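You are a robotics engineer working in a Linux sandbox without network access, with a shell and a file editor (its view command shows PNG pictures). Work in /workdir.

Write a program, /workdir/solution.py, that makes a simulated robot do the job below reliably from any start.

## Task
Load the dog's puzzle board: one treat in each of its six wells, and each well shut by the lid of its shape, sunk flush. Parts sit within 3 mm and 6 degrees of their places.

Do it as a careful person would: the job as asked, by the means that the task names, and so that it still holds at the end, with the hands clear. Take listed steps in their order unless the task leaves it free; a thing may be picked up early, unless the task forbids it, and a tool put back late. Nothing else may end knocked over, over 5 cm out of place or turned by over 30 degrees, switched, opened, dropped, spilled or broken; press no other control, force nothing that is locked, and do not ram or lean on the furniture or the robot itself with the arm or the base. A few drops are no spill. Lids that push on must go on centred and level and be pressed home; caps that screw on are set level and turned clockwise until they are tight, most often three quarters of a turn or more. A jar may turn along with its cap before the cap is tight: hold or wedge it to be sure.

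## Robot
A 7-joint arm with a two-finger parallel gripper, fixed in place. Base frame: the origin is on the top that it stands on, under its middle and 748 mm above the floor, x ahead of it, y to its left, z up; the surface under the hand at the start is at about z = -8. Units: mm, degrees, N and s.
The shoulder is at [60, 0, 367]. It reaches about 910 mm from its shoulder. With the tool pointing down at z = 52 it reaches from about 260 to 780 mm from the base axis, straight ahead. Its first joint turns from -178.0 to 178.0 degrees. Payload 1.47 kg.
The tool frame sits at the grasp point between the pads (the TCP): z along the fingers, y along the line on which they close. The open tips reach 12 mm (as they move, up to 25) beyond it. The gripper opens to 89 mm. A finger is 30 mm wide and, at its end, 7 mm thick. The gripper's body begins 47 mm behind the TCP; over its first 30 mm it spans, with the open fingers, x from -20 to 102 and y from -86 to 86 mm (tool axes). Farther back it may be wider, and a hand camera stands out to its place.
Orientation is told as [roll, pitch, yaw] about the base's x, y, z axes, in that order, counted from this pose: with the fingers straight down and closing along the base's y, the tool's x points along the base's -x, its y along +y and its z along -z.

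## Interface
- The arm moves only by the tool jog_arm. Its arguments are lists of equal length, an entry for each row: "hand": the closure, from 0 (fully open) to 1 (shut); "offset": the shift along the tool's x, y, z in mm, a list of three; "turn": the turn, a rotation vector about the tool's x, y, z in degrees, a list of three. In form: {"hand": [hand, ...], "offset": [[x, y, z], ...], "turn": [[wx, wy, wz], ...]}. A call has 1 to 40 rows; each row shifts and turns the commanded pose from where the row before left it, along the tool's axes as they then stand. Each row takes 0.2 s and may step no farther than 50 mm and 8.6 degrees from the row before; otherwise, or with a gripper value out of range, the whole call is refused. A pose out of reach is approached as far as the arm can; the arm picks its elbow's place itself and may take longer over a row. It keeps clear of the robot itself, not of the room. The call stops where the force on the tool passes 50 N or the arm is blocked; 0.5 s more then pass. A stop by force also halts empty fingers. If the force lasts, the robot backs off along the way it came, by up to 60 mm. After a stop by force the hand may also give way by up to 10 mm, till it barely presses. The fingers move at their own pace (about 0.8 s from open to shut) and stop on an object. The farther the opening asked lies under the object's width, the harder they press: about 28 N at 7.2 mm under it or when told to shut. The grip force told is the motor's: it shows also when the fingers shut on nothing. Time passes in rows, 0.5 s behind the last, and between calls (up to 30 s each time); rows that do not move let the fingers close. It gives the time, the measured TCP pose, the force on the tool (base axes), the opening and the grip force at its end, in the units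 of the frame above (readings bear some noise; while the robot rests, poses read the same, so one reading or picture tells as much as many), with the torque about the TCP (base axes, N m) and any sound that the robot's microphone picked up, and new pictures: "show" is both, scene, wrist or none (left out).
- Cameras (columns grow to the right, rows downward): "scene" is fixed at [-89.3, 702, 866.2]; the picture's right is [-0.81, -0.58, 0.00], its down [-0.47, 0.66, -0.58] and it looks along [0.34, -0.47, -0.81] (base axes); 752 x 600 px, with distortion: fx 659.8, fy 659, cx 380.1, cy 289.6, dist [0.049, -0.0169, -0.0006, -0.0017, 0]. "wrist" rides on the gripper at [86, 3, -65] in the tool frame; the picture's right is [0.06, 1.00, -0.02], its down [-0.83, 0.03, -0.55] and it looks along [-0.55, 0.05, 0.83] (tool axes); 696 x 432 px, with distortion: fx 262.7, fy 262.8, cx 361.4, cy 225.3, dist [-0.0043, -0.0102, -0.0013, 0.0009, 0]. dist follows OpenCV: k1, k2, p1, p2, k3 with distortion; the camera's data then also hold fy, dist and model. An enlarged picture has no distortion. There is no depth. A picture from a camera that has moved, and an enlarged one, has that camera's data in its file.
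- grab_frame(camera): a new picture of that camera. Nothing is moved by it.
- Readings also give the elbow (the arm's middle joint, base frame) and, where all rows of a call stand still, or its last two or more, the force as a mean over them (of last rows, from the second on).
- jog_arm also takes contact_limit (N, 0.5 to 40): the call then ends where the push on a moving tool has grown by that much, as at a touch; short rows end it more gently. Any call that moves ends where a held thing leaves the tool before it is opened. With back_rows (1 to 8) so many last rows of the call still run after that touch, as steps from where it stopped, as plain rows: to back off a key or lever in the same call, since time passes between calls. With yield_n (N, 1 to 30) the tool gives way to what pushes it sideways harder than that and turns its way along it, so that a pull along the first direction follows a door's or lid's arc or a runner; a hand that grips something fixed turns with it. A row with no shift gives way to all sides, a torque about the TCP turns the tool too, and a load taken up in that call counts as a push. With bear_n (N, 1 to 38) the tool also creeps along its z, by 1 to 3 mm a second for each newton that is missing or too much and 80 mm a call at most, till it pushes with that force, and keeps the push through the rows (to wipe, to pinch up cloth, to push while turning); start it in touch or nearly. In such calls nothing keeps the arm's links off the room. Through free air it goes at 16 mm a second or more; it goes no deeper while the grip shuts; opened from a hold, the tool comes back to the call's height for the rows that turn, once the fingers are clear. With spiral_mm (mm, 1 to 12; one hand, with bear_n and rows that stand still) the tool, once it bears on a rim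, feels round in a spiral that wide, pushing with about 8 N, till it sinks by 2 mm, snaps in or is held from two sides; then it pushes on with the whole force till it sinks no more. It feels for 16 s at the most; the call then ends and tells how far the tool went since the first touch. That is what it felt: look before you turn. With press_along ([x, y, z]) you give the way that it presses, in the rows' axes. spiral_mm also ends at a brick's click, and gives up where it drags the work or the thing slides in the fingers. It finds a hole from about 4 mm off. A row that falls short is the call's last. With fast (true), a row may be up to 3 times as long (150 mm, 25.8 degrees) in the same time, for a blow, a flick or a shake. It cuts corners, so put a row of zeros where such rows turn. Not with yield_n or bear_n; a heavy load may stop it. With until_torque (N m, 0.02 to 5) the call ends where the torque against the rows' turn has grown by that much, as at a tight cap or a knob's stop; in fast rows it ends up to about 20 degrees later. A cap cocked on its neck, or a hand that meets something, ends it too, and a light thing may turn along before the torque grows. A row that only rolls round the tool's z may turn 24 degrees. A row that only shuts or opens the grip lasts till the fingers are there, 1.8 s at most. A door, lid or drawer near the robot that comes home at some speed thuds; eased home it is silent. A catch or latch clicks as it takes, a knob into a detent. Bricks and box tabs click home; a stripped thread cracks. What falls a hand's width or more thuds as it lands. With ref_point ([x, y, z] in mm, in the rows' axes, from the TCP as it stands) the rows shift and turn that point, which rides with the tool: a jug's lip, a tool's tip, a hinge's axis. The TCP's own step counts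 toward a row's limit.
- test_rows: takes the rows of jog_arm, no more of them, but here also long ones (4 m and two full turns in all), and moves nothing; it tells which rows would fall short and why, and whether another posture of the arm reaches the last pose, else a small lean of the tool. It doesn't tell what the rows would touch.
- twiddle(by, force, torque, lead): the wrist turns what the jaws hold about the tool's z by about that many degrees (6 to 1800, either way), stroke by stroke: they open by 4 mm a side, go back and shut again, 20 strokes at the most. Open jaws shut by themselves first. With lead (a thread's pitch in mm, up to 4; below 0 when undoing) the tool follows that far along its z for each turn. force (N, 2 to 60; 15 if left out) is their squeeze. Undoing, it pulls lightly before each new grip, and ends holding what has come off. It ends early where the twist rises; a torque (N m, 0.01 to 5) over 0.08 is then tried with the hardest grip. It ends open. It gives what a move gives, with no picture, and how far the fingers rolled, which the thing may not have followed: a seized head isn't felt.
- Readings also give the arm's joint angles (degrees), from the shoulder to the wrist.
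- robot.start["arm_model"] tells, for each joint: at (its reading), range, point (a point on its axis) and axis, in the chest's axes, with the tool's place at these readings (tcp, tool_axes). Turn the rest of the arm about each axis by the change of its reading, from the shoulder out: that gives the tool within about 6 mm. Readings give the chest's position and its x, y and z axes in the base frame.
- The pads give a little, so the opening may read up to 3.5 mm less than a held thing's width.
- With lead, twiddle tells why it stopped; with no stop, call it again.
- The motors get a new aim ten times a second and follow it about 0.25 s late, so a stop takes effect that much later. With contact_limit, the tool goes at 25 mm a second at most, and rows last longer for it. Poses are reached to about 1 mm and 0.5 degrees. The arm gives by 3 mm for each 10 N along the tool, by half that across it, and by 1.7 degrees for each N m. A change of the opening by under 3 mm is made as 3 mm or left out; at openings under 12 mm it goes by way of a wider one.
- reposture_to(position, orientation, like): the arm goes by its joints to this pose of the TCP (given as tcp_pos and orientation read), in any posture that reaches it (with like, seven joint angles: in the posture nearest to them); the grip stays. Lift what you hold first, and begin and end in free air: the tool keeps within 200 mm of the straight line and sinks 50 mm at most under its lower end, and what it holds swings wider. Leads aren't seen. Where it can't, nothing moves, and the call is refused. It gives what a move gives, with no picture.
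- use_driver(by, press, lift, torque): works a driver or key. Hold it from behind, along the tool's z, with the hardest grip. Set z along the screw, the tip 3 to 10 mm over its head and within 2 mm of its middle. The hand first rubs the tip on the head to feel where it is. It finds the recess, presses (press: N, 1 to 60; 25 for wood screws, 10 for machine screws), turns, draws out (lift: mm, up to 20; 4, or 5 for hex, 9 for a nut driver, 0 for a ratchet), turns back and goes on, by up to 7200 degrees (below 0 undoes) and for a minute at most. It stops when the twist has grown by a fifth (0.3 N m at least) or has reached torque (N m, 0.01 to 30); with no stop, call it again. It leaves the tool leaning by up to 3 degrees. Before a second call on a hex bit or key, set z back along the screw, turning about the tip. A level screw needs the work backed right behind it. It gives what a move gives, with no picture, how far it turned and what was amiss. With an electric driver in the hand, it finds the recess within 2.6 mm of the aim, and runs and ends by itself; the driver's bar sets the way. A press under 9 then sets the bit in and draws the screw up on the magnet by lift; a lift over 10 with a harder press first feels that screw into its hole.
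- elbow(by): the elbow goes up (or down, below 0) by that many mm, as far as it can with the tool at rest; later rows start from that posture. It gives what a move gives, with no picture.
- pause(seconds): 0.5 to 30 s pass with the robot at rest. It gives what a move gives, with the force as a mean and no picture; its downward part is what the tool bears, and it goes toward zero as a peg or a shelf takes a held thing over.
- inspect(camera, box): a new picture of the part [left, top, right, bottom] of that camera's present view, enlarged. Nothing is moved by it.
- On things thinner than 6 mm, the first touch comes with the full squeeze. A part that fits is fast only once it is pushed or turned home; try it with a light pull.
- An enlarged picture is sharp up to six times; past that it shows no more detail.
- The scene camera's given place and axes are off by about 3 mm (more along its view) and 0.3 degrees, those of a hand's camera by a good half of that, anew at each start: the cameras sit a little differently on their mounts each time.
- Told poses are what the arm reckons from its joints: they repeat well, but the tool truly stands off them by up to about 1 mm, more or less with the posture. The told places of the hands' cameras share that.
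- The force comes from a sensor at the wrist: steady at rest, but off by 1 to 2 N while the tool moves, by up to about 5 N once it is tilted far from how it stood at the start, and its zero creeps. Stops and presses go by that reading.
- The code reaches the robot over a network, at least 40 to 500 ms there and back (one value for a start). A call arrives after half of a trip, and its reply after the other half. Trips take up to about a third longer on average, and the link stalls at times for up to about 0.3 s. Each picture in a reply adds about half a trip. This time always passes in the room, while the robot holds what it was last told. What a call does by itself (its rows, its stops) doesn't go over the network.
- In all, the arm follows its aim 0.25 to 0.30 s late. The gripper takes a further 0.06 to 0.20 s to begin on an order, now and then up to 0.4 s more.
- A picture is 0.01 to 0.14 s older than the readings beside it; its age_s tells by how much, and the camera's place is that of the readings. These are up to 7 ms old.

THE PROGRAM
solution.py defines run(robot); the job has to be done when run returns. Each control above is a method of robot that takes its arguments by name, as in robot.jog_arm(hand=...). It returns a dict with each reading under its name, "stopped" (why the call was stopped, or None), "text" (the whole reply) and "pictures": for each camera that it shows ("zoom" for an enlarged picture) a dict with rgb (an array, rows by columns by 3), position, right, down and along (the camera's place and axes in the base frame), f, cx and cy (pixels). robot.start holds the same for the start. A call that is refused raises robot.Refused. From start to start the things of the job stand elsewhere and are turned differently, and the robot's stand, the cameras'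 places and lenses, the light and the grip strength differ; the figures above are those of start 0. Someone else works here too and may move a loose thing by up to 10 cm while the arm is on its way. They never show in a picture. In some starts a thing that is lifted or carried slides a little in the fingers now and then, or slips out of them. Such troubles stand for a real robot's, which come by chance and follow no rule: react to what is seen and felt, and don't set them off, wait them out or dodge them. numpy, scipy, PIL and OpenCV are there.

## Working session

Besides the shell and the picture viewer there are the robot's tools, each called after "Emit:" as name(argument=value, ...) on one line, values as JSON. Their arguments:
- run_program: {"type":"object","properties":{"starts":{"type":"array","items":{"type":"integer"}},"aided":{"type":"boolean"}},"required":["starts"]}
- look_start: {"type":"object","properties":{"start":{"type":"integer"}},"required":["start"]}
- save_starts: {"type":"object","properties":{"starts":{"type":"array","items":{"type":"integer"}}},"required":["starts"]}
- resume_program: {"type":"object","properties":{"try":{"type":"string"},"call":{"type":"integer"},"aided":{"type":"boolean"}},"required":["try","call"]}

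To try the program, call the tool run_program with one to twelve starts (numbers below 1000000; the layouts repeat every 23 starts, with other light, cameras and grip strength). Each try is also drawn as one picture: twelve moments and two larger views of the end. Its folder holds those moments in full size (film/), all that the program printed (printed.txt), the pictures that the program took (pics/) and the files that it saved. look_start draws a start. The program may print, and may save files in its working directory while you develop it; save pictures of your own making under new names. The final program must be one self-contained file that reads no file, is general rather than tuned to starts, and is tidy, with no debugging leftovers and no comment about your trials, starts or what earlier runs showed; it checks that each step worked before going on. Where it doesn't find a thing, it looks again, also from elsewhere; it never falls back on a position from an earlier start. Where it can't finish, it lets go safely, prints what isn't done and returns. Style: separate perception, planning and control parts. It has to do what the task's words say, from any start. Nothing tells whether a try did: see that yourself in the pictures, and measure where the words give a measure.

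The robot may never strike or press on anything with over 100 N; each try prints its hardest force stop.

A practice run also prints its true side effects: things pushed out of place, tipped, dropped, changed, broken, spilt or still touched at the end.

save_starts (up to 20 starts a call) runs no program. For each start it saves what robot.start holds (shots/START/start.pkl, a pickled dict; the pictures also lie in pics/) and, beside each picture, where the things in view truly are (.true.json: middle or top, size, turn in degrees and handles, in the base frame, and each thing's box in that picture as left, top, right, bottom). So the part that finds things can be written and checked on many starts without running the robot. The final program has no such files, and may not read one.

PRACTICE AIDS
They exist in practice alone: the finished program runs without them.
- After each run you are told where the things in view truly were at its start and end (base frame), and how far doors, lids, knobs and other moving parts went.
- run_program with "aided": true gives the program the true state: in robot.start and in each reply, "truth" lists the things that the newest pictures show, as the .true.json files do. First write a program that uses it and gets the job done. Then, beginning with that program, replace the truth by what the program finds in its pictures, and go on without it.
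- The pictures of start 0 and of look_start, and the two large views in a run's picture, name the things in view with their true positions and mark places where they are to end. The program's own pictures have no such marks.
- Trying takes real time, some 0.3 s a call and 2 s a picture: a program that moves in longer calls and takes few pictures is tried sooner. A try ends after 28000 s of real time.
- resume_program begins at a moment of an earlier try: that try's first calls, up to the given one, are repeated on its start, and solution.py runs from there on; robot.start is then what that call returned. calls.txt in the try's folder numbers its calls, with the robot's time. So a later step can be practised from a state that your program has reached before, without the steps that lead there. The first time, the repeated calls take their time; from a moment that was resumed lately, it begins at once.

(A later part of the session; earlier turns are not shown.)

```bash
cd /workdir && ls && wc -l src/*.py && cat src/a_models.py
```

```text
brief.py
build.sh
col.py
devsol.py
dump.py
e1.py
e2.py
e3.py
e4.py
ed.py
fitb.py
fitl.py
geo.py
lg.py
mont.py
ov.py
pics
plate.py
rec.pkl
replay.py
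runs
shots
solution.py
src
start0
t1.py
t2.py
t3.py
t4.py
t5.py
t6.py
xlib.py
  270 src/a_models.py
  535 src/b_perception.py
  325 src/c_planning.py
  125 src/d_control.py
  389 src/e_job.py
   60 src/z_dev.py
 1704 total
"""Load the dog's puzzle board: a treat into each well, then each well shut by its lid.

Units are mm, degrees and N; poses are in the robot's base frame unless said otherwise.
The parts of this file: models, perception, planning, control, and the job that joins them.
"""
import copy
import itertools
from dataclasses import dataclass, field, replace

import cv2
import numpy as np
from scipy import ndimage
from scipy.optimize import least_squares, linear_sum_assignment
from scipy.spatial.transform import Rotation


class Setback(Exception):
    """A step did not work out; the job looks again and tries anew."""


# ======================================================================================
# Models: poses, the puzzle's parts, the robot's hand and stand
# ======================================================================================

UP = np.array([0.0, 0.0, 1.0])


def turned(vector):
    """The rotation matrix of a rotation vector in degrees."""
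    return Rotation.from_rotvec(vector, degrees=True).as_matrix()


def turn_of(matrix):
    return Rotation.from_matrix(matrix).as_rotvec(degrees=True)


def spin(angle):
    return turned(UP * angle)


def wrapped(angle):
    return (angle + 180.0) % 360.0 - 180.0


def bearing(vector):
    return np.degrees(np.arctan2(vector[1], vector[0]))


def length(vectors):
    return np.linalg.norm(vectors, axis=-1)


def apart(a, b):
    """The level distance between two places."""
    return length(np.asarray(a)[..., :2] - np.asarray(b)[..., :2])


def polygon(half_x, half_y=None, z=0.0, sides=32, phase=0.0):
    """The corners of a regular polygon whose sides lie half_x and half_y from its middle."""
    angles = np.radians(phase + 360.0 * np.arange(sides) / sides)
    halves = np.array([half_x, half_y or half_x]) / np.cos(np.pi / sides)
    return np.c_[halves * np.c_[np.cos(angles), np.sin(angles)], np.full(sides, z)]


def box(xs, ys, zs):
    return np.array(list(itertools.product(xs, ys, zs)), float)


class Pose:
    """A rigid placement; a @ b is b, given in the axes of a."""

    def __init__(self, pos=(0.0, 0.0, 0.0), rot=None):
        self.pos = np.array(pos, float)
        self.rot = np.eye(3) if rot is None else rot

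    def __matmul__(self, other):
        return Pose(self.apply(other.pos), self.rot @ other.rot)

    def apply(self, points):
        return np.asarray(points) @ self.rot.T + self.pos

    def inverse(self):
        return Pose(-self.pos @ self.rot, self.rot.T)

    def raised(self, height):
        return Pose(self.pos + UP * height, self.rot)

    def nudged(self, change):
        """Shifted by change[:3] and turned about its own origin by change[3:]."""
        return Pose(self.pos + change[:3], turned(change[3:]) @ self.rot)

    def levelled(self):
        return Pose(self.pos, spin(self.heading))

    @property
    def heading(self):
        return bearing(self.rot[:, 0])

    @property
    def tilt(self):
        return np.degrees(np.arccos(np.clip(self.rot[2, 2], -1.0, 1.0)))


# The puzzle's parts are given at scale 1; their common scale is measured on the board.

@dataclass(frozen=True)
class Shape:
    name: str
    sides: int
    phase: float
    half_x: float
    half_y: float
    period: int  # the least turn after which the lid fits again

    def outline(self, grown=0.0, z=0.0):
        return polygon(self.half_x + grown, self.half_y + grown, z, self.sides, self.phase)


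SHAPES = (
    Shape("round", 32, 0.0, 28.9, 28.9, 15),
    Shape("triangular", 3, 90.0, 21.5, 21.5, 120),
    Shape("square", 4, 45.0, 26.0, 26.0, 90),
    Shape("oval", 16, 11.25, 35.0, 24.0, 180),
    Shape("hexagonal", 6, 90.0, 27.8, 27.8, 60),
    Shape("pentagonal", 5, 90.0, 25.9, 25.9, 72),
)
BOARD_HALF = (154.8, 104.8)
BOARD_HEIGHT = 38.0
WELL_PLACES = box((-95.0, 0.0, 95.0), (-47.5, 47.5), (0.0,))
WELL_PLAY = 0.72
POCKET_RADIUS = 17.5
CHAMFER = 1.0
LID_THICKNESS = 8.0
LID_HEIGHT = 33.6
KNOB_WIDTH = 21.6
KNOB_GRIP_HEIGHT = 28.0
TREAT_WIDTH = 18.6
TREAT_HEIGHT = 16.5


def lid_solid(shape, scale):
    """A lid as convex parts (plate, neck, head), with the origin under its knob."""
    head = KNOB_WIDTH / 2
    parts = (
        [shape.outline(z=1.3), shape.outline(z=LID_THICKNESS - 0.5)],
        [polygon(8.8, z=z, sides=16) for z in (LID_THICKNESS, 25.0)],
        [polygon(head - inset, z=LID_HEIGHT - below, sides=24)
         for inset, below in ((0.0, 7.5), (0.0, 2.0), (0.6, 0.6), (2.0, 0.0))],
    )
    return [np.vstack(rings) * scale for rings in parts]


def treat_solid(scale):
    """A treat as one block with rounded edges, with the origin under its middle."""
    rounding = 3.1
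    half = TREAT_WIDTH / 2 - rounding
    corners = box((-half, half), (-half, half), (rounding, TREAT_HEIGHT - rounding))
    ways = box((0, 1), (0, 1), (0, 1))[1:]
    outward = box((-1, 1), (-1, 1), (-1, 1))[:, None] * ways / length(ways)[:, None]
    return [(corners[:, None] + rounding * outward).reshape(-1, 3) * scale]


@dataclass(eq=False)
class Well:
    shape: Shape
    place: Pose  # on the board at scale 1
    filled: bool = False
    lid: "Thing" = None  # the lid that sits in it

    @property
    def shut(self):
        return self.lid is not None


@dataclass
class Board:
    pose: Pose  # the middle of its top face
    scale: float
    wells: list = field(default_factory=list)

    @property
    def top(self):
        return self.pose.pos[2]

    @property
    def foot(self):
        return self.top - BOARD_HEIGHT * self.scale

    def mouth(self, well):
        return self.pose @ Pose(well.place.pos * self.scale, well.place.rot)

    def seat(self, well):
        """The pose of the well's lid when it is sunk flush."""
        return self.mouth(well).raised(-LID_THICKNESS * self.scale)

    def corners(self, depths=(0.0,), grown=0.0):
        x, y = np.add(BOARD_HALF, grown)
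        return self.pose.apply(box((-x, x), (-y, y), np.negative(depths)) * self.scale)

    def ground(self, point):
        """The height of the board or the table under a point."""
        return self.top if self.covers(point) else self.foot

    def covers(self, point, margin=0.0):
        local = self.pose.inverse().apply(point)[:2]
        return bool(np.all(np.abs(local) < np.multiply(BOARD_HALF, self.scale) + margin))


@dataclass
class Thing:
    """A measured loose part; shape is None for a treat."""
    shape: Shape
    scale: float
    pose: Pose
    colour: np.ndarray
    sunk: bool = False  # a lid that lies in a well, which hides the sides of its plate

    @property
    def solid(self):
        if self.shape is None:
            return treat_solid(self.scale)
        hidden = LID_THICKNESS / 2 if self.sunk else 0.0
        return [part[part[:, 2] > hidden] for part in lid_solid(self.shape, self.scale)]

    @property
    def width(self):
        """Where the fingers take it."""
        return (KNOB_WIDTH if self.shape else TREAT_WIDTH) * self.scale

    @property
    def open_gap(self):
        return self.width + (14.0 if self.shape else 10.0)


FULL_GAP = 89.0
FINGER_HALF_WIDTH = 15.0
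SHOULDER = np.array([60.0, 0.0, 367.0])
UPPER_ARM, FOREARM, WRIST_OFFSET, TOOL_LENGTH = 297.7, 351.2, 76.0, 246.8
STAND_PLATE = ((-137.0, 142.0), (-132.0, 216.0), (68.0, 101.0))
STAND_POLE = (-98.0, 167.0)
FINGERS_DOWN = np.diag([1.0, -1.0, -1.0])


def tool_rot(heading, lean=0.0):
    """The tool with its camera side toward heading and its fingers leaning that way."""
    return spin(heading) @ turned([0.0, -lean, 0.0]) @ FINGERS_DOWN


def tip_reach(gap):
    """How far the finger tips stand beyond the TCP at this opening."""
    return float(np.interp(gap, [0.0, 20.0, 40.0, 65.0, 89.0], [24.0, 24.5, 23.5, 19.5, 12.0]))


def tip_height(tool, gap):
    """The height of the finger tips' lowest corner."""
    x, y = FINGER_HALF_WIDTH, gap / 2 + 7.0
    return tool.apply(box((-x, x), (-y, y), (tip_reach(gap),)))[:, 2].min()


def hand_boxes(gap):
    """The gripper as x, y and z ranges in tool axes; the last one is the camera."""
    tip, half = tip_reach(gap), gap / 2
    finger = (((0, 7), (-42, 0)), ((3, 13), (-50, -13)), ((3, 24), (-60, -39)),
              ((0, 44), (-85, -56)))
    boxes = [((-15.5, 15.5), side * np.add(ys, half), np.add(zs, tip))
             for side in (-1, 1) for ys, zs in finger]
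    return boxes + [((-23, 23), (-53, 53), (-80, -47)), ((-40, 40), (-53, 53), (-200, -80)),
                    ((-57, -25), (-18, 18), (-125, -74)), ((68, 108), (-22, 22), (-92, -47))]
```

```bash
cd /workdir && cat src/c_planning.py
```

```text
# ======================================================================================
# Planning
# ======================================================================================

OVERVIEW = 330.0     # the camera's height over the board when it sees all of it
CLOSE_VIEW = 215.0   # the camera's distance from a thing that it examines
CLEAR_HEIGHT = 125.0  # a TCP height at which the hand and its load are over everything
APPROACH = 48.0      # from where the hand goes straight in to a grasp
HOVER = 40.0         # a held thing's height over the board while the well is measured
TREAT_GRIP = 8.5     # how far down a treat the finger tips reach
TIP_CLEARANCE = 2.5  # between the finger tips and a lid's plate or the board


@dataclass
class Block:
    """An upright box, rounded by radius, that the hand stays margin away from."""
    pose: Pose
    half: tuple
    radius: float
    heights: tuple
    margin: float

    def distance(self, points):
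        local = (points - self.pose.pos) @ self.pose.rot
        level = length(np.maximum(np.abs(local[:, :2]) - self.half, 0.0)) - self.radius
        upright = np.maximum(self.heights[0] - points[:, 2], points[:, 2] - self.heights[1])
        return length(np.maximum(np.c_[level, upright], 0.0)).min() - self.margin


def post(place, radius, heights, margin):
    return Block(Pose([*place[:2], 0.0]), (0.0, 0.0), radius, heights, margin)


POLE = post(STAND_POLE, 32.0, (100.0, 2000.0), 10.0)
STAND = (
    Block(Pose(np.mean(STAND_PLATE, axis=1)), np.ptp(STAND_PLATE[:2], axis=1) / 2, 0.0,
          STAND_PLATE[2], 5.0),
    post((0.0, 0.0), 115.0, (0.0, 70.0), 8.0),
    post(SHOULDER, 85.0, (100.0, 450.0), 10.0),
    POLE,
)


def twist(tool):
    """How far the hand is turned from having its camera on the side away from the robot."""
    return wrapped(tool.heading - bearing(tool.pos - SHOULDER))


def arm_joints(tool):
    """The shoulder, the raised elbow, the wrist and the hand's hub at this pose."""
    axis = tool.rot[:, 2]
    hub = tool.pos - TOOL_LENGTH * axis
    inward = SHOULDER - hub - axis * ((SHOULDER - hub) @ axis)
    wrist = hub + WRIST_OFFSET * inward / length(inward)
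    span = length(wrist - SHOULDER)
    way = (wrist - SHOULDER) / span
    lift = UP - way * way[2]
    along = (span ** 2 + UPPER_ARM ** 2 - FOREARM ** 2) / (2 * span)
    across = np.sqrt(max(0.0, UPPER_ARM ** 2 - along ** 2))
    return SHOULDER, SHOULDER + along * way + across * lift / length(lift), wrist, hub


def wrist_bend(tool):
    """How much more steeply the hand points than the forearm; near zero the wrist may flip."""
    _, elbow, wrist, _ = arm_joints(tool)
    outward = spin(bearing(wrist - SHOULDER))[:, 0]
    forearm, hand = (np.arctan2(way @ outward, -way[2]) for way in (wrist - elbow, tool.rot[:, 2]))
    return np.degrees(forearm - hand)


def within_reach(tool, slack=0.0):
    """Whether the arm takes this pose and stays off the stand's pole."""
    joints = _, _, wrist, _ = arm_joints(tool)
    if not (138 - slack < length(wrist - SHOULDER) < 640 + slack
            and apart(wrist, SHOULDER) > 120 and abs(twist(tool)) < 151 + slack):
        return False
    links = np.vstack([np.linspace(a, b, 10) for a, b in itertools.pairwise(joints)])
    return POLE.distance(links) > 65 - 2 * slack


def hand_points(gap):
    def ticks(span):
        return np.linspace(*span, int(np.ptp(span) / 11) + 2)
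    return np.vstack([box(*map(ticks, ranges)) for ranges in hand_boxes(gap)])


class Space:
    """What the hand, at a given opening and with what it holds, has to keep clear of."""

    def __init__(self, board, spots, gap, load=()):
        self.points = np.vstack([hand_points(gap), *load])
        self.floor = 40.0 if board is None else board.foot
        self.supports = []
        self.blocks = list(STAND)
        for spot in spots:
            z = spot.pos[2]
            if spot.is_lid:
                self.blocks += [post(spot.pos, 34.0, (z - 12, z - 3), 1.0),
                                post(spot.pos, 13.0, (z - 12, z + 24), 2.0)]
            else:
                self.blocks.append(post(spot.pos, 9.0, (z - 12, z + 9), 0.5))
        if board is not None:
            self.supports.append(Block(board.pose, np.multiply(BOARD_HALF, board.scale), 0.0,
                                       (board.foot, board.top), 0.5))
            self.blocks += [post(board.mouth(well).pos, 12.0, (board.top, board.top + 28), 2.0)
                            for well in board.wells if well.shut]

    def room(self, tool):
        """The distances to the nearest obstacle, and to the table or the board."""
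        points = tool.apply(self.points)
        return (min(block.distance(points) for block in self.blocks),
                min([points[:, 2].min() - self.floor]
                    + [block.distance(points) for block in self.supports]))

    def cost(self, *tools):
        """How awkward these poses are; infinite if one is out of reach or meets something."""
        if not all(within_reach(tool) for tool in tools):
            return np.inf
        free, above = np.min([self.room(tool) for tool in tools], axis=0)
        if min(free, above) <= 0:
            return np.inf
        return (twist(tools[0]) / 90) ** 2 + 20 / (free + 1)


def cheapest(options, what):
    """The choice of the least cost among (cost, choice) pairs."""
    cost, choice = min(options, key=lambda option: option[0], default=(np.inf, None))
    if not np.isfinite(cost):
        raise Setback(f"the hand finds no way to {what}")
    return choice


def sweep(start, goal, height, bulge):
    """Poses from start round the robot to goal: no lower than height, bulge farther out."""
    def polar(tool):
        lean = turn_of(tool_rot(tool.heading).T @ tool.rot)
        return np.r_[bearing(tool.pos - SHOULDER), apart(tool.pos, SHOULDER), tool.pos[2],
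                     twist(tool), lean]

    first, last = polar(start), polar(goal)
    change = last - first
    travel = np.hypot(np.radians(change[0]) * (max(first[1], last[1]) + bulge), length(change[1:3]))
    turn = np.hypot(change[0] + change[3], length(change[4:]))
    poses = []
    for share in np.linspace(0, 1, int(max((travel + bulge) / 36, turn / 7.5)) + 2):
        angle, radius, z, twisted, *lean = first + share * change
        radius += bulge * np.sin(np.pi * share)
        pos = SHOULDER * (1, 1, 0) + spin(angle) @ (radius, 0.0, max(z, height))
        poses.append(Pose(pos, tool_rot(angle + twisted) @ turned(lean)))
    return poses + [goal]


def plan_route(space, start, goal):
    """The lowest and straightest sweep that keeps clear of everything."""
    needed = min(10.0, *space.room(start), *space.room(goal)) - 0.5
    for strict in (True, False):
        for height, bulge in itertools.product((0, 90, 110, 130, 160, 220, 320), (0, 50, 120)):
            poses = sweep(start, goal, height, bulge)
            if all((within_reach(tool, slack=5.0) or not strict)
                   and min(space.room(tool)) > needed for tool in poses[1:]):
                return poses
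    raise Setback("the hand finds no clear route")


def plan_look(space, mount, tool, target, distance):
    """A pose near tool from which the camera looks steeply down on the target."""
    outward = bearing(target - SHOULDER)
    options = []
    for angle, (lean, slant) in itertools.product(
            range(-135, 136, 15), ((24, 0), (35, 0), (45, -15), (55, -28), (12, 7), (0, 18))):
        heading = outward + angle
        rot = tool_rot(heading, lean)
        eye = target + spin(heading) @ turned([0, slant, 0]) @ (UP * distance)
        pose = Pose(eye - rot @ mount.pos, rot)
        effort = (abs(slant) / 6 + abs(twist(pose) - twist(tool)) / 120 + lean / 100
                  + max(0.0, 25.0 - wrist_bend(pose)) / 4)
        options.append((space.cost(pose) + effort, pose))
    return cheapest(options, "look there")


def survey_pose(angle):
    """High over the table at this bearing, with the camera looking straight down."""
    angle = np.clip(angle, -130.0, 100.0)
    return Pose(SHOULDER * (1, 1, 0) + spin(angle) @ (470.0, 0.0, 430.0), tool_rot(angle, 28.0))


def plan_survey(table_map, middle):
    """Survey poses to either side of a bearing, as far round as the table is seen to reach."""
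    yield survey_pose(middle)
    for side in (-1, 1):
        reached = 0
        while reached < 80:
            farther = [reached + step for step in (40, 30, 20)
                       if table_map.is_table(survey_pose(middle + side * (reached + step)).pos)]
            if not farther:
                break
            reached = farther[0]
            yield survey_pose(middle + side * reached)


def plan_calibration(space, board, tool):
    """Views of the board from several sides and heights, in the order of the least turning."""
    outward = bearing(board.pose.pos - SHOULDER)
    middle = board.pose.pos + spin(outward) @ (30.0, 0.0, 0.0)
    poses = [Pose(middle + UP * height, tool_rot(outward + angle)) @ Pose([ahead, 0.0, 0.0])
             for angle, height, ahead in ((-110, 130, -20), (0, 220, 30), (0, 105, -35),
                                          (110, 130, -20))]
    poses = [pose for pose in poses if np.isfinite(space.cost(pose))]
    return poses[::-1] if twist(tool) > 0 else poses


def plan_touch(space, board, tool):
    """The pose at which the shut fingers meet the wood between four wells."""
    poses = [Pose(board.pose.apply([x * board.scale, 0.0, tip_reach(0.0)]), tool_rot(heading))
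             for x in (-47.5, 47.5) for heading in range(0, 360, 30)]
    return cheapest([(space.cost(pose.raised(3.0), pose.raised(25.0))
                      + abs(twist(pose) - twist(tool)) / 90, pose) for pose in poses],
                    "touch the board")


def backed_off(tool):
    return tool @ Pose([0.0, 0.0, -APPROACH])


def grip_on(thing, angle, lean=0.0):
    """The tool's pose in a thing's own axes when it holds the knob or the treat's top."""
    rot = tool_rot(angle, lean)
    if thing.shape is None:
        height, depth = TREAT_HEIGHT * thing.scale, TREAT_GRIP
    else:
        height = KNOB_GRIP_HEIGHT * thing.scale
        headroom = height - LID_THICKNESS * thing.scale - TIP_CLEARANCE
        depth = ((headroom - FINGER_HALF_WIDTH * abs(np.sin(np.radians(lean))))
                 / np.cos(np.radians(lean)))
    return Pose(UP * height - rot[:, 2] * (tip_reach(thing.width) - depth), rot)


def pick_cost(space, tool):
    return space.cost(tool, backed_off(tool), tool.raised(APPROACH))


def hover_options(space, tool):
    """(cost, pose) beside a placing pose, from where the camera sees the well past the load."""
    poses = [tool.raised(HOVER + LID_THICKNESS) @ Pose([x, y, 0.0])
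             for x, y in ((-40, 0), (-25, 45), (-25, -45), (0, 65), (0, -65))]
    for rank, pose in enumerate(poses):
        cost = space.cost(pose, tool.raised(LID_THICKNESS + 6.0))
        if np.isfinite(cost):
            return cost + 0.5 * rank, pose
    return np.inf, None


def plan_treat_grip(space, treat):
    grips = [grip_on(treat, angle) for angle in (0, 90, 180, 270)]
    return cheapest([(pick_cost(space, treat.pose @ grip), grip) for grip in grips],
                    "take the treat")


def plan_treat_drop(space, laden, board, well, tool):
    """The pose from which the well is measured before the treat goes in."""
    options = []
    for heading in range(0, 360, 15):
        drop = Pose(board.mouth(well).pos, tool_rot(heading)).raised(
            tip_reach(TREAT_WIDTH) + TIP_CLEARANCE)
        cost, hover = hover_options(laden, drop)
        options.append((space.cost(drop) + cost + abs(twist(drop) - twist(tool)) / 45, hover))
    return cheapest(options, "bring the treat to its well")


def plan_release(board, well, tool, treat):
    """The upright pose at which a held treat hangs in the middle of the well's mouth."""
    rot = tool_rot(tool.heading)
    middle = rot @ treat.pose.apply(UP * TREAT_HEIGHT / 2)
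    return Pose(board.mouth(well).pos - middle * (1, 1, 0), rot).raised(
        tip_reach(TREAT_WIDTH) + 1.0)


def plan_lid_move(space, laden_with, board, well, lid):
    """The grip on a lid, its turn in the well and the pose from which the well is measured."""
    options = []
    for angle in range(0, 360, 15):
        grip = grip_on(lid, angle)
        to_pick = pick_cost(space, lid.pose @ grip)
        for turn in range(0, 360, lid.shape.period) if np.isfinite(to_pick) else ():
            fit = Pose(rot=spin(turn))
            options.append((to_pick + space.cost(board.seat(well) @ fit @ grip), grip, fit))
    for cost, grip, fit in sorted(options, key=lambda option: option[0]):
        if np.isfinite(cost):
            _, hover = hover_options(laden_with(grip), board.seat(well) @ fit @ grip)
            if hover is not None:
                return grip, fit, hover
    return None


def plan_fetch(space, board, lid, places):
    """For a lid that an upright hand can't take: a leaning grip, and a handier place for it."""
    grips = [(lean, grip_on(lid, angle, lean))
             for lean in (0, 10, 20, 28, 35, 40, 45, 50) for angle in range(0, 360, 10)]
    grip = cheapest([(pick_cost(space, lid.pose @ grip) + lean / 10, grip)
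                     for lean, grip in grips], "take the lid")
    for place in sorted(places, key=lambda place: apart(place, lid.pose.pos))[::3]:
        outward = bearing(place - SHOULDER)
        swing = outward - bearing(lid.pose.pos - SHOULDER)
        pose = Pose([*place[:2], board.foot], spin(lid.pose.heading + swing))
        upright = [Pose(pose.pos + shift, spin(outward)) @ grip_on(lid, 0.0)
                   for shift in polygon(30.0, sides=4)]
        if all(np.isfinite(pick_cost(space, tool)) for tool in upright + [pose @ grip]):
            return grip, pose
    raise Setback("there is no free place for the lid")


def plan_rest(laden, board, tool, held, places):
    """A pose on the table for the held thing, in easy reach and well away from the board."""
    def remoteness(place):
        return (apart(place, tool.pos) + 3 * abs(apart(place, SHOULDER) - 500.0)
                + 500 * board.covers(place, margin=150.0))

    for place in sorted(places, key=remoteness):
        swing = bearing(place - SHOULDER) - bearing(tool.pos - SHOULDER)
        pose = Pose([*place[:2], board.foot], spin((tool @ held.pose).heading + swing))
        if np.isfinite(pick_cost(laden, pose.raised(3.0) @ held.pose.inverse())):
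            return pose
    raise Setback("there is no free place on the table")
```

```bash
cd /workdir && cat src/d_control.py
```

```text
# ======================================================================================
# Control
# ======================================================================================

class Arm:
    """Moves the hand along poses and keeps the newest readings."""

    READING_ZERO = np.diag([-1.0, 1.0, -1.0])

    def __init__(self, robot):
        self.robot = robot
        self.gap = FULL_GAP
        self.aim = None
        self.read(robot.start)

    def read(self, reply):
        angles = Rotation.from_euler("xyz", reply["orientation"], degrees=True)
        self.pose = Pose(reply["tcp_pos"], angles.as_matrix() @ self.READING_ZERO)
        self.opening = reply["opening"]
        self.joints = reply["joint angles"]
        self.elbow = np.array(reply["elbow"])
        if self.aim is None or not self.is_at(self.aim, 2.0, 0.8):
            self.aim = self.pose

    def is_at(self, goal, distance, angle):
        return (length(self.pose.pos - goal.pos) < distance
                and length(turn_of(self.pose.rot.T @ goal.rot)) < angle)

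    def jog(self, poses, stride=45.0, **options):
        """Go through the poses, stride mm to a row; tells whether something stopped the hand."""
        rows = []
        for goal in poses:
            start = rows[-1] if rows else self.aim
            shift, turn = goal.pos - start.pos, turn_of(goal.rot @ start.rot.T)
            count = int(max(length(shift) / stride, length(turn) / 8.4)) + 1
            rows += [start.nudged(np.r_[shift, turn] * (i + 1) / count) for i in range(count)]
        for first in range(0, len(rows), 40):
            batch = rows[first:first + 40]
            steps = [a.inverse() @ b for a, b in itertools.pairwise([self.aim] + batch)]
            reply = self.robot.jog_arm(
                hand=[float(1 - self.gap / FULL_GAP)] * len(steps),
                offset=[step.pos.tolist() for step in steps],
                turn=[turn_of(step.rot).tolist() for step in steps], **options)
            self.aim = None if reply["stopped"] else batch[-1]
            self.read(reply)
            if reply["stopped"]:
                return True
        return False

    def move(self, *poses):
        """Go through free air, and make sure of having arrived."""
        if self.jog(poses) or not self.is_at(poses[-1], 6.0, 3.0):
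            raise Setback("the arm did not get where it was sent")

    def feel(self, goal, force):
        """Go slowly toward goal; tells whether the hand touched something on the way."""
        return self.jog([goal], stride=1.5, contact_limit=force)

    def steered_to(self, goal):
        """The aim that makes up for how far the hand stands off its present aim."""
        return self.aim.nudged(np.r_[goal.pos - self.pose.pos, turn_of(goal.rot @ self.pose.rot.T)])

    def press(self, force, **options):
        self.jog([self.aim] * 4, bear_n=force, **options)
        self.aim = self.pose

    def rise(self, height):
        self.jog([self.aim.raised(height)])

    def set_gap(self, gap):
        self.gap = gap
        self.jog([self.aim])

    def raise_elbow(self):
        """Swing the elbow back up if it has sagged to one side."""
        sag = arm_joints(self.pose)[1] - self.elbow
        if length(sag) > 100:
            self.read(self.robot.elbow(by=float(max(sag[2], 0.0) + 10.0)))
            note("elbow", before=sag, after=arm_joints(self.pose)[1] - self.elbow, joints=self.joints)  # DEV

    def is_contorted(self):
        return max(abs(self.joints[2]), abs(self.joints[4])) > 70 or abs(twist(self.pose)) >= 155

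    def straighten(self):
        """Bring the elbow back over the line from shoulder to hand; only high in free air."""
        goal = Pose(self.pose.pos, spin(-twist(self.pose)) @ self.pose.rot)
        angles = Rotation.from_matrix(goal.rot @ self.READING_ZERO).as_euler("xyz", degrees=True)
        try:
            reply = self.robot.reposture_to(
                position=goal.pos.tolist(), orientation=angles.tolist(),
                like=[float(bearing(goal.pos - SHOULDER)), -15, 0, 130, 0, 45, 0])
        except self.robot.Refused:
            self.jog([goal])
        else:
            self.aim = goal
            self.read(reply)


class Eye:
    """Takes wide and enlarged views with the hand's camera."""

    def __init__(self, robot, arm):
        self.robot, self.arm = robot, arm
        self.lens = robot.start["pictures"]["wrist"]
        self.mount = arm.pose.inverse() @ camera_pose(self.lens)
        self.mount_error = np.zeros(6)

    def view_of(self, picture):
        return View(picture, self.arm.pose, self.arm.opening, self.mount_error)

    def wide(self):
        return self.view_of(self.robot.grab_frame(camera="wrist")["pictures"]["wrist"])

    def close(self, points):
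        """An enlarged view that takes in these points as far as the camera sees them."""
        local = (self.arm.pose @ self.mount).inverse().apply(points)
        pixels = (self.lens["f"] * local[:, :2] / np.maximum(local[:, 2:], 3.0)
                  + (self.lens["cx"], self.lens["cy"]))
        pixels = np.clip(pixels, 0, self.lens["rgb"].shape[1::-1])
        if np.ptp(pixels, axis=0).min() < 16:
            raise Setback("the place is out of the camera's view")
        frame = [int(value) for value in (*pixels.min(axis=0), *pixels.max(axis=0))]
        return self.view_of(self.robot.inspect(camera="wrist", box=frame)["pictures"]["zoom"])
```

```bash
cd /workdir && cat src/e_job.py; cat src/z_dev.py; cat build.sh
```

```text
# ======================================================================================
# The job
# ======================================================================================

class Job:
    MOST_SETBACKS = 16
    MOST_STEPS = 70

    def __init__(self, robot):
        self.robot = robot
        self.arm = Arm(robot)
        self.eye = Eye(robot, self.arm)
        self.map = TableMap()
        self.board = None
        self.calibrated = False
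        self.review_due = False
        self.held = None     # the thing in the fingers, with its pose in tool axes
        self.letdowns = []   # places where a spot could not be taken

    # ---- Getting about and looking ---------------------------------------------------

    def space(self, gap=None, held=None):
        held = held or self.held
        load = [held.pose.apply(part) for part in held.solid] if held else []
        return Space(self.board, self.map.spots, self.arm.opening if gap is None else gap, load)

    def travel(self, goal, gap=None):
        """Go to a pose by a clear route; empty fingers take the given opening on the way."""
        route = plan_route(self.space(), self.arm.aim, goal)
        if gap is not None:
            self.arm.gap = gap
        self.arm.move(*route)
        self.arm.raise_elbow()

    def untangle(self):
        """Take the hand high up and straighten the arm, if its joints have drifted far."""
        if self.arm.is_contorted():
            if self.board is not None:
                high = survey_pose(bearing(self.arm.pose.pos - SHOULDER))
                self.arm.jog(plan_route(self.space(), self.arm.aim, high))
            self.arm.straighten()

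    def look_at(self, target, distance):
        self.untangle()
        self.travel(plan_look(self.space(FULL_GAP), self.eye.mount, self.arm.pose, target,
                              distance), FULL_GAP)

    def survey(self, enough):
        """Look over the table from high up, farther and farther round, till enough is found."""
        self.untangle()
        middle = bearing((self.board.pose if self.board else self.arm.pose).pos - SHOULDER)
        best = 1.0
        for pose in plan_survey(self.map, middle):
            self.travel(pose, FULL_GAP)
            view = self.eye.wide()
            if not self.calibrated:
                score, board = spot_board(view, BOARD_HEIGHT - 5.0, (0.93, 1.0, 1.07))
                note("survey", board, score=score)  # DEV
                if score > best:
                    best, self.board = score, board
            self.map.update(view, self.board)
            note("map", self.map)  # DEV
            if enough():
                return

    def find_board(self):
        """Measure the board from straight above; look for it if it is not where it was."""
        known = self.calibrated
        for attempt in range(4):
            self.look_at(self.board.pose.pos, OVERVIEW + 40.0 * attempt)
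            wide = self.eye.wide()
            scales = [self.board.scale] if known else np.arange(0.9, 1.11, 0.04)
            score, board = spot_board(wide, self.board.top, scales)
            note("spot_board", board, score=score)  # DEV
            if score < 0.9:
                continue
            if abs(wrapped(board.pose.heading - self.board.pose.heading)) > 90:
                board.pose = board.pose @ Pose(rot=spin(180.0))
            if apart(board.pose.pos, self.board.pose.pos) > 40:
                self.board = replace(self.board, pose=board.pose)
                continue
            view = self.eye.close(board.corners(grown=20.0))
            leeway = (30, 30, 0.01, 30, 0.1 if known else 20)
            board, _, _ = fit_board(board, [view], leeway, ((0, 12.0), (0, 4.0)))
            board.wells = self.board.wells if known else name_wells(view, board)
            board, _, agreement = fit_board(board, [view], leeway, ((2, 2.0), (0, 1.2)))
            note("find_board", board, agreement=agreement, wells=[(w.shape.name[:3], round(w.place.heading)) for w in board.wells] if not known else "")  # DEV
            if agreement > 0.6:
                self.board = replace(board, scale=self.board.scale) if known else board
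                self.map.update(wide, self.board)
                note("map", self.map)  # DEV
                return view
        raise Setback("the board is not to be made out")

    def calibrate(self):
        """Find the board, feel its height, and fit its size and the camera's mount."""
        self.survey(lambda: self.board and len(self.map.of_kind(is_lid=True)) >= 6
                    and len(self.map.of_kind(is_lid=False)) >= 3)
        if self.board is None:
            raise Setback("the board is not to be seen")
        self.find_board()
        touch = plan_touch(self.space(0.0), self.board, self.arm.pose)
        self.travel(touch.raised(25.0), 0.0)
        if not self.arm.feel(touch.raised(-18.0), 3.0):
            raise Setback("the fingers did not meet the board")
        # The board was seen from straight above, so its size follows its height.
        rise = self.arm.pose.pos[2] - touch.pos[2]
        self.board = replace(self.board, pose=self.board.pose.raised(rise),
                             scale=self.board.scale * (1 - rise / OVERVIEW))
        self.arm.rise(40.0)
        views = []
        for pose in plan_calibration(self.space(FULL_GAP), self.board, self.arm.pose):
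            self.travel(pose, FULL_GAP)
            views.append(self.eye.close(self.board.corners()))
        board, mount_error, agreement = fit_board(
            self.board, views, (10, 10, 0.01, 5, 3), ((8, 3.0), (2, 2.0), (0, 1.2)),
            self.eye.mount_error)
        note("calibrate", board, agreement=agreement, mount=mount_error, rise=rise, n=len(views))  # DEV
        if agreement < 0.55:
            raise Setback("the views of the board disagree")
        self.board, self.eye.mount_error, self.calibrated = board, mount_error, True

    def review(self):
        """See from above which wells hold a treat and whether the lids still sit."""
        view = self.find_board()
        for well in self.board.wells:
            if well.shut and not sits_in(view, self.board, well, well.lid):
                well.lid = None
            if not well.shut:
                filled = holds_treat(view, self.board, well)
                well.filled = well.filled if filled is None else filled
        self.review_due = False

    def sight_well(self, well):
        """From near a well: the board as it lies now, and the view that shows it."""
        view = self.eye.close(self.board.mouth(well).apply(polygon(75.0)))
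        board, _, agreement = fit_board(self.board, [view], (5, 5, 0.5, 0.5, 0.001),
                                        ((5, 1.5), (0, 1.0)))
        note("sight_well", agreement=agreement, change=board.mouth(well).pos - self.board.mouth(well).pos)  # DEV
        if agreement < 0.45:
            raise Setback("the board no longer lies as it was seen")
        return board, view

    # ---- Taking and holding things ---------------------------------------------------

    def choose_spot(self, is_lid):
        """The next spot to take: treats with the most room first, lids from near to far."""
        def rank(spot):
            failures = sum(apart(spot.pos, place) < 15 for place in self.letdowns)
            if is_lid or self.board.covers(spot.pos):
                return failures, -99, apart(spot.pos, self.board.pose.pos)
            gaps = [apart(spot.pos, other.pos) for other in spots if other is not spot]
            return failures, -sum(gap < 180 for gap in gaps), -min(gaps, default=0.0)

        spots = self.map.of_kind(is_lid)
        spot = min(spots, key=rank, default=None)
        return spot if spot and rank(spot)[0] < 3 else None

    def examine(self, is_lid):
        """Go over the next lid or treat and tell what it is and how it lies."""
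        for _ in range(8):
            if self.choose_spot(is_lid) is None:
                self.survey(lambda: self.choose_spot(is_lid) is not None)
            wanted = self.choose_spot(is_lid)
            if wanted is None:
                break
            self.letdowns.append(wanted.pos)
            self.look_at(wanted.pos, CLOSE_VIEW)
            fresh = self.map.update(self.eye.wide(), self.board)
            note("map", self.map)  # DEV
            near = [spot for spot in fresh
                    if spot.is_lid == is_lid and apart(spot.pos, wanted.pos) < 30]
            if near:
                spot = min(near, key=lambda spot: apart(spot.pos, wanted.pos))
                view = self.eye.close(spot.pos + polygon(62.0 if is_lid else 36.0))
                shapes = [well.shape for well in self.board.wells if not well.shut]
                return (spot, *recognise(view, spot, self.board, shapes))
        self.review_due = True
        raise Setback(f"no {'lid' if is_lid else 'treat'} is to be seen")

    def space_for(self, spot, thing):
        others = [other for other in self.map.spots if other is not spot]
        return Space(self.board, others, thing.open_gap)

    def view_of(self, thing):
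        return self.eye.close(thing.pose.apply(polygon(62.0 if thing.shape else 36.0, z=9.0)))

    def pick(self, spot, thing, sighting, grip):
        """Look once more from just above the thing, then take it and lift it."""
        self.travel(backed_off(thing.pose @ grip), thing.open_gap)
        thing = pin_down(thing, sighting, self.view_of(thing))
        grasp = thing.pose @ grip
        too_low = self.board.ground(thing.pose.pos) + 1.0 - tip_height(grasp, thing.width)
        grasp = grasp.raised(max(0.0, too_low))
        self.arm.move(grasp @ Pose([0.0, 0.0, -30.0 if thing.shape else -17.0]))
        if self.arm.feel(self.arm.steered_to(grasp), 4.0):
            if length(self.arm.pose.pos - grasp.pos) > 4.0:
                raise Setback("the fingers met something on their way down")
            note("early touch", err=self.arm.pose.pos - grasp.pos)  # DEV
            self.arm.rise(1.0)
        self.arm.set_gap(thing.width - 10.0)
        in_hand = self.arm.pose.inverse() @ thing.pose
        in_hand.pos[1] = 0.0
        self.held, self.review_due = replace(thing, pose=in_hand, sunk=False), True
        self.check_hold()
        self.arm.rise(APPROACH)
        self.check_hold()
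        self.map.spots.remove(spot)
        self.letdowns.pop()

    def check_hold(self):
        excess = self.arm.opening - self.held.width
        if abs(excess) > 1.2: note("hold", excess=excess)  # DEV
        if excess < -6.0:
            self.held = None
            raise Setback("the fingers are empty")

    def measure_hold(self):
        """See how the held thing sits in the fingers now."""
        self.check_hold()
        view = self.view_of(replace(self.held, pose=self.arm.pose @ self.held.pose))
        self.held = find_in_hand(view, self.arm.pose, self.held)

    def let_go(self, spare):
        self.arm.set_gap(self.arm.opening + spare)
        self.held = None

    def set_down(self, pose):
        """Put the held thing on the table at this pose."""
        tool = pose @ self.held.pose.inverse()
        self.travel(tool.raised(APPROACH))
        self.check_hold()
        self.arm.feel(tool.raised(-8.0), 3.0)
        self.map.spots.append(Spot(self.held.shape is not None, pose.pos + UP * 12.0))
        self.let_go(14.0)
        self.arm.move(backed_off(self.arm.aim))

    # ---- Treats ----------------------------------------------------------------------

    def fill_next(self):
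        """Put a treat into the empty well that lies farthest from it."""
        spot, treat, sighting = self.examine(is_lid=False)
        empty = [well for well in self.board.wells if not well.filled]
        well = max(empty, key=lambda well: apart(self.board.mouth(well).pos, spot.pos))
        space = self.space_for(spot, treat)
        self.pick(spot, treat, sighting, plan_treat_grip(space, treat))
        self.travel(plan_treat_drop(space, self.space(), self.board, well, self.arm.pose))
        self.measure_hold()
        board, _ = self.sight_well(well)
        drop = plan_release(board, well, self.arm.pose, self.held)
        self.arm.move(drop.raised(20.0))
        self.check_hold()
        if self.arm.feel(self.arm.steered_to(drop), 3.0):
            self.arm.rise(1.0)
        note("drop", err=self.arm.pose.pos - drop.pos)  # DEV
        self.let_go(6.0)
        self.arm.move(self.arm.aim.raised(20.0), self.arm.aim @ Pose([-15.0, 0.0, -60.0]))
        board, view = self.sight_well(well)
        if not holds_treat(view, board, well):
            raise Setback("the treat is not seen in its pocket")
        well.filled, self.review_due = True, len(empty) == 1

    # ---- Lids ------------------------------------------------------------------------

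    def shut_next(self):
        """Put the next lid into its well, or fetch it nearer if it lies awkwardly."""
        spot, lid, sighting = self.examine(is_lid=True)
        well = next(well for well in self.board.wells if well.shape == lid.shape)
        space = self.space_for(spot, lid)
        move = plan_lid_move(
            space, lambda grip: self.space(KNOB_WIDTH, replace(lid, pose=grip.inverse())),
            self.board, well, lid)
        if move is None:
            grip, place = plan_fetch(space, self.board, lid, self.map.free_places(65.0))
            self.pick(spot, lid, sighting, grip)
            self.set_down(place)
            self.review_due = False
            return
        grip, fit, hover = move
        self.pick(spot, lid, sighting, grip)
        self.travel(hover)
        self.measure_hold()
        board, view = self.sight_well(well)
        if holds_treat(view, board, well) is False:
            raise Setback("the well's treat is gone")
        self.insert(board.seat(well) @ fit @ self.held.pose.inverse())
        self.let_go(6.0)
        self.press_flush()
        self.arm.rise(APPROACH)
        if not sits_in(self.view_of(replace(lid, pose=board.seat(well))), board, well, lid):
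            raise Setback("the lid is not seen to sit in its well")
        well.lid = lid
        self.review_due = all(well.shut for well in self.board.wells)

    def insert(self, seated):
        """Line the held lid up just over its well and lower it till it sits."""
        def height():
            return self.arm.pose.pos[2] - seated.pos[2]

        depth = LID_THICKNESS * self.board.scale
        self.arm.move(seated.raised(depth + 14.0), seated.raised(depth + 6.0))
        for clearance in (4.0, 3.0, 2.0):
            self.arm.jog([self.arm.steered_to(seated.raised(depth + clearance))])
            note("line up", err=self.arm.pose.pos - seated.pos, turn=turn_of(self.arm.pose.rot @ seated.rot.T))  # DEV
            if apart(self.arm.pose.pos, seated.pos) < 0.4:
                break
        self.check_hold()
        for force in (8.0, 10.0, 20.0, 30.0):
            if force > 10.0 and height() > depth - 2.0:
                self.arm.press(10.0, spiral_mm=3.0)
            else:
                self.arm.feel(self.arm.aim.raised(-height() - 0.35 * force), force)
            note("lowered", err=self.arm.pose.pos - seated.pos, force=force)  # DEV
            if height() < 1.2:
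                return
        raise Setback("the lid did not go into its well")

    def press_flush(self):
        """Press on the lid with the finger tips, and feel that it is level with the board."""
        def proud():
            return tip_height(self.arm.pose, self.arm.opening) - self.board.top

        for force in (8.0, 25.0):
            self.arm.feel(self.arm.aim.raised(-proud() - 0.4 * force), force)
            note("flush", proud=proud())  # DEV
            if proud() < 1.8:
                return
        raise Setback("the lid stands proud of the board")

    # ---- The whole -------------------------------------------------------------------

    def put_aside(self):
        """Empty the hand onto a free place on the table."""
        self.check_hold()
        self.set_down(plan_rest(self.space(), self.board, self.arm.pose, self.held,
                                self.map.free_places(65.0)))

    def next_step(self):
        if self.held is not None:
            return self.put_aside
        if not self.calibrated:
            return self.calibrate
        if self.review_due:
            return self.review
        if not all(well.filled for well in self.board.wells):
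            return self.fill_next
        if not all(well.shut for well in self.board.wells):
            return self.shut_next
        return None

    def get_clear(self):
        self.arm.rise(max(0.0, CLEAR_HEIGHT - self.arm.pose.pos[2]))

    def give_up(self):
        """Lower what is held till it rests, let go, and tell what is not done."""
        if self.held is not None:
            self.arm.feel(self.arm.aim.raised(-self.arm.pose.pos[2]), 3.0)
            self.let_go(10.0)
            self.get_clear()
        if not self.calibrated:
            print("Not done: the board was not found; no treat and no lid is in place.")
            return
        for well in self.board.wells:
            if not well.shut:
                lacks = "its lid" if well.filled else "its treat and its lid"
                print(f"Not done: the {well.shape.name} well lacks {lacks}.")
        print("Not done: the last look over the board.")

    def work(self):
        setbacks = 0
        for _ in range(self.MOST_STEPS):
            step = self.next_step()
            if step is None:
                print("Done: each of the six wells holds a treat and is shut by its lid.")
                return
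            if setbacks > self.MOST_SETBACKS + (self.held is not None):
                break
            try:
                step()
            except (Setback, self.robot.Refused) as setback:
                print(f"Setback: {setback}.")
                setbacks += 1
                self.get_clear()
        self.give_up()


def run(robot):
    Job(robot).work()


# ---- development wrapper
import pickle as _pk, time as _time, traceback as _tb
np.set_printoptions(precision=2, suppress=True, linewidth=200)
_D = {"n": 0, "truth": None, "log": [], "t": 0}
def _fmt(v):
    return f"{v:.2f}" if isinstance(v, (float, np.floating)) else str(v)
def note(tag, obj=None, **kw):
    s = f"[{_D['n']} t={_D['t']:.0f}] {tag}"
    T = _D["truth"] or []
    if isinstance(obj, Thing):
        nm = obj.shape.name if obj.shape else "dog treat"
        s += f" {nm} {obj.pose.pos} h={obj.pose.heading:.1f} tilt={obj.pose.tilt:.1f}"
        pts = np.vstack(obj.solid); mid = (pts.max(0) + pts.min(0)) / 2; mid[2] = pts[:, 2].max() / 2
        c = [t for t in T if t["name"].startswith(nm)]
        if c:
            t = min(c, key=lambda t: apart(t["centre"], obj.pose.pos)); per = obj.shape.period if obj.shape else 90
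            k = round((t["yaw"] - obj.pose.heading) / per) * per
            s += f" ERR {obj.pose.apply(spin(k) @ mid) - t['centre']} {obj.pose.heading + k - t['yaw']:.1f} truetilt {t['tilt']}"
    elif isinstance(obj, Board):
        s += f" {obj.pose.pos} h={obj.pose.heading:.2f} k={obj.scale:.4f}"
        if tag == "calibrate":
            s += "".join(f" TRUE {t['centre'][:2]} {t['foot_top_z']} {t['yaw']} {t['size'][0]/310:.4f}" for t in T if "board" in t["name"])
    elif isinstance(obj, TableMap):
        s += " L" + str([tuple(map(int, p.pos[:2])) for p in obj.of_kind(True)]).replace(" ", "") + " T" + str([tuple(map(int, p.pos[:2])) for p in obj.of_kind(False)]).replace(" ", "")
    print(s, *[f"{k}={_fmt(v)}" for k, v in kw.items()], file=_D.get("out"))
class _Rec:
    def __init__(s, robot):
        s.r = robot; s.start = robot.start; s.Refused = robot.Refused; _D["log"].append(("start", {}, robot.start))
    def __getattr__(s, name):
        def call(**kw):
            _D["n"] += 1
            try:
                r = getattr(s.r, name)(**kw)
            except s.r.Refused as e:
                _D["log"].append((name, kw, str(e))); note("REFUSED " + name, why=str(e)); raise
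            _D["log"].append((name, kw, r)); _D["t"] = r.get("t", _D["t"])
            if r.get("pictures"): _D["truth"] = r.get("truth")
            if r.get("stopped") and "as was asked" not in r["stopped"]: note("STOPPED", why=r["stopped"])
            extra = [l for l in r["text"].split("\n") if "sound" in l or "heard" in l or "spiral" in l or "short" in l]
            if extra: note("TEXT", text=extra)
            return r
        return call
_run = run
def run(robot):
    import sys
    t0 = _time.process_time(); _D["out"] = open("notes.txt", "w"); real = sys.stdout
    class Tee:
        def write(s, x): real.write(x); _D["out"].write(x)
        def flush(s): real.flush()
    sys.stdout = Tee()
    try:
        _run(_Rec(robot))
    finally:
        print(f"cpu {_time.process_time() - t0:.0f}s"); sys.stdout = real; _D["out"].close()
        for _, _, r in _D["log"]:
            for p in (r.get("pictures") or {}).values() if isinstance(r, dict) else ():
                p["rgb"] = cv2.imencode(".png", p["rgb"])[1]
        _pk.dump(_D["log"], open("log.pkl", "wb"))
#!/bin/bash
# build.sh dev [extra] | final
cd /workdir
if [ "$1" = final ]; then cat src/[a-e]_*.py | grep -v '# DEV$' > solution.py
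else cat src/[a-e]_*.py $2 src/z_dev.py > solution.py; fi
cat src/[a-e]_*.py src/z_dev.py > devsol.py
python3 -c "import ast;ast.parse(open('/workdir/solution.py').read())"
```

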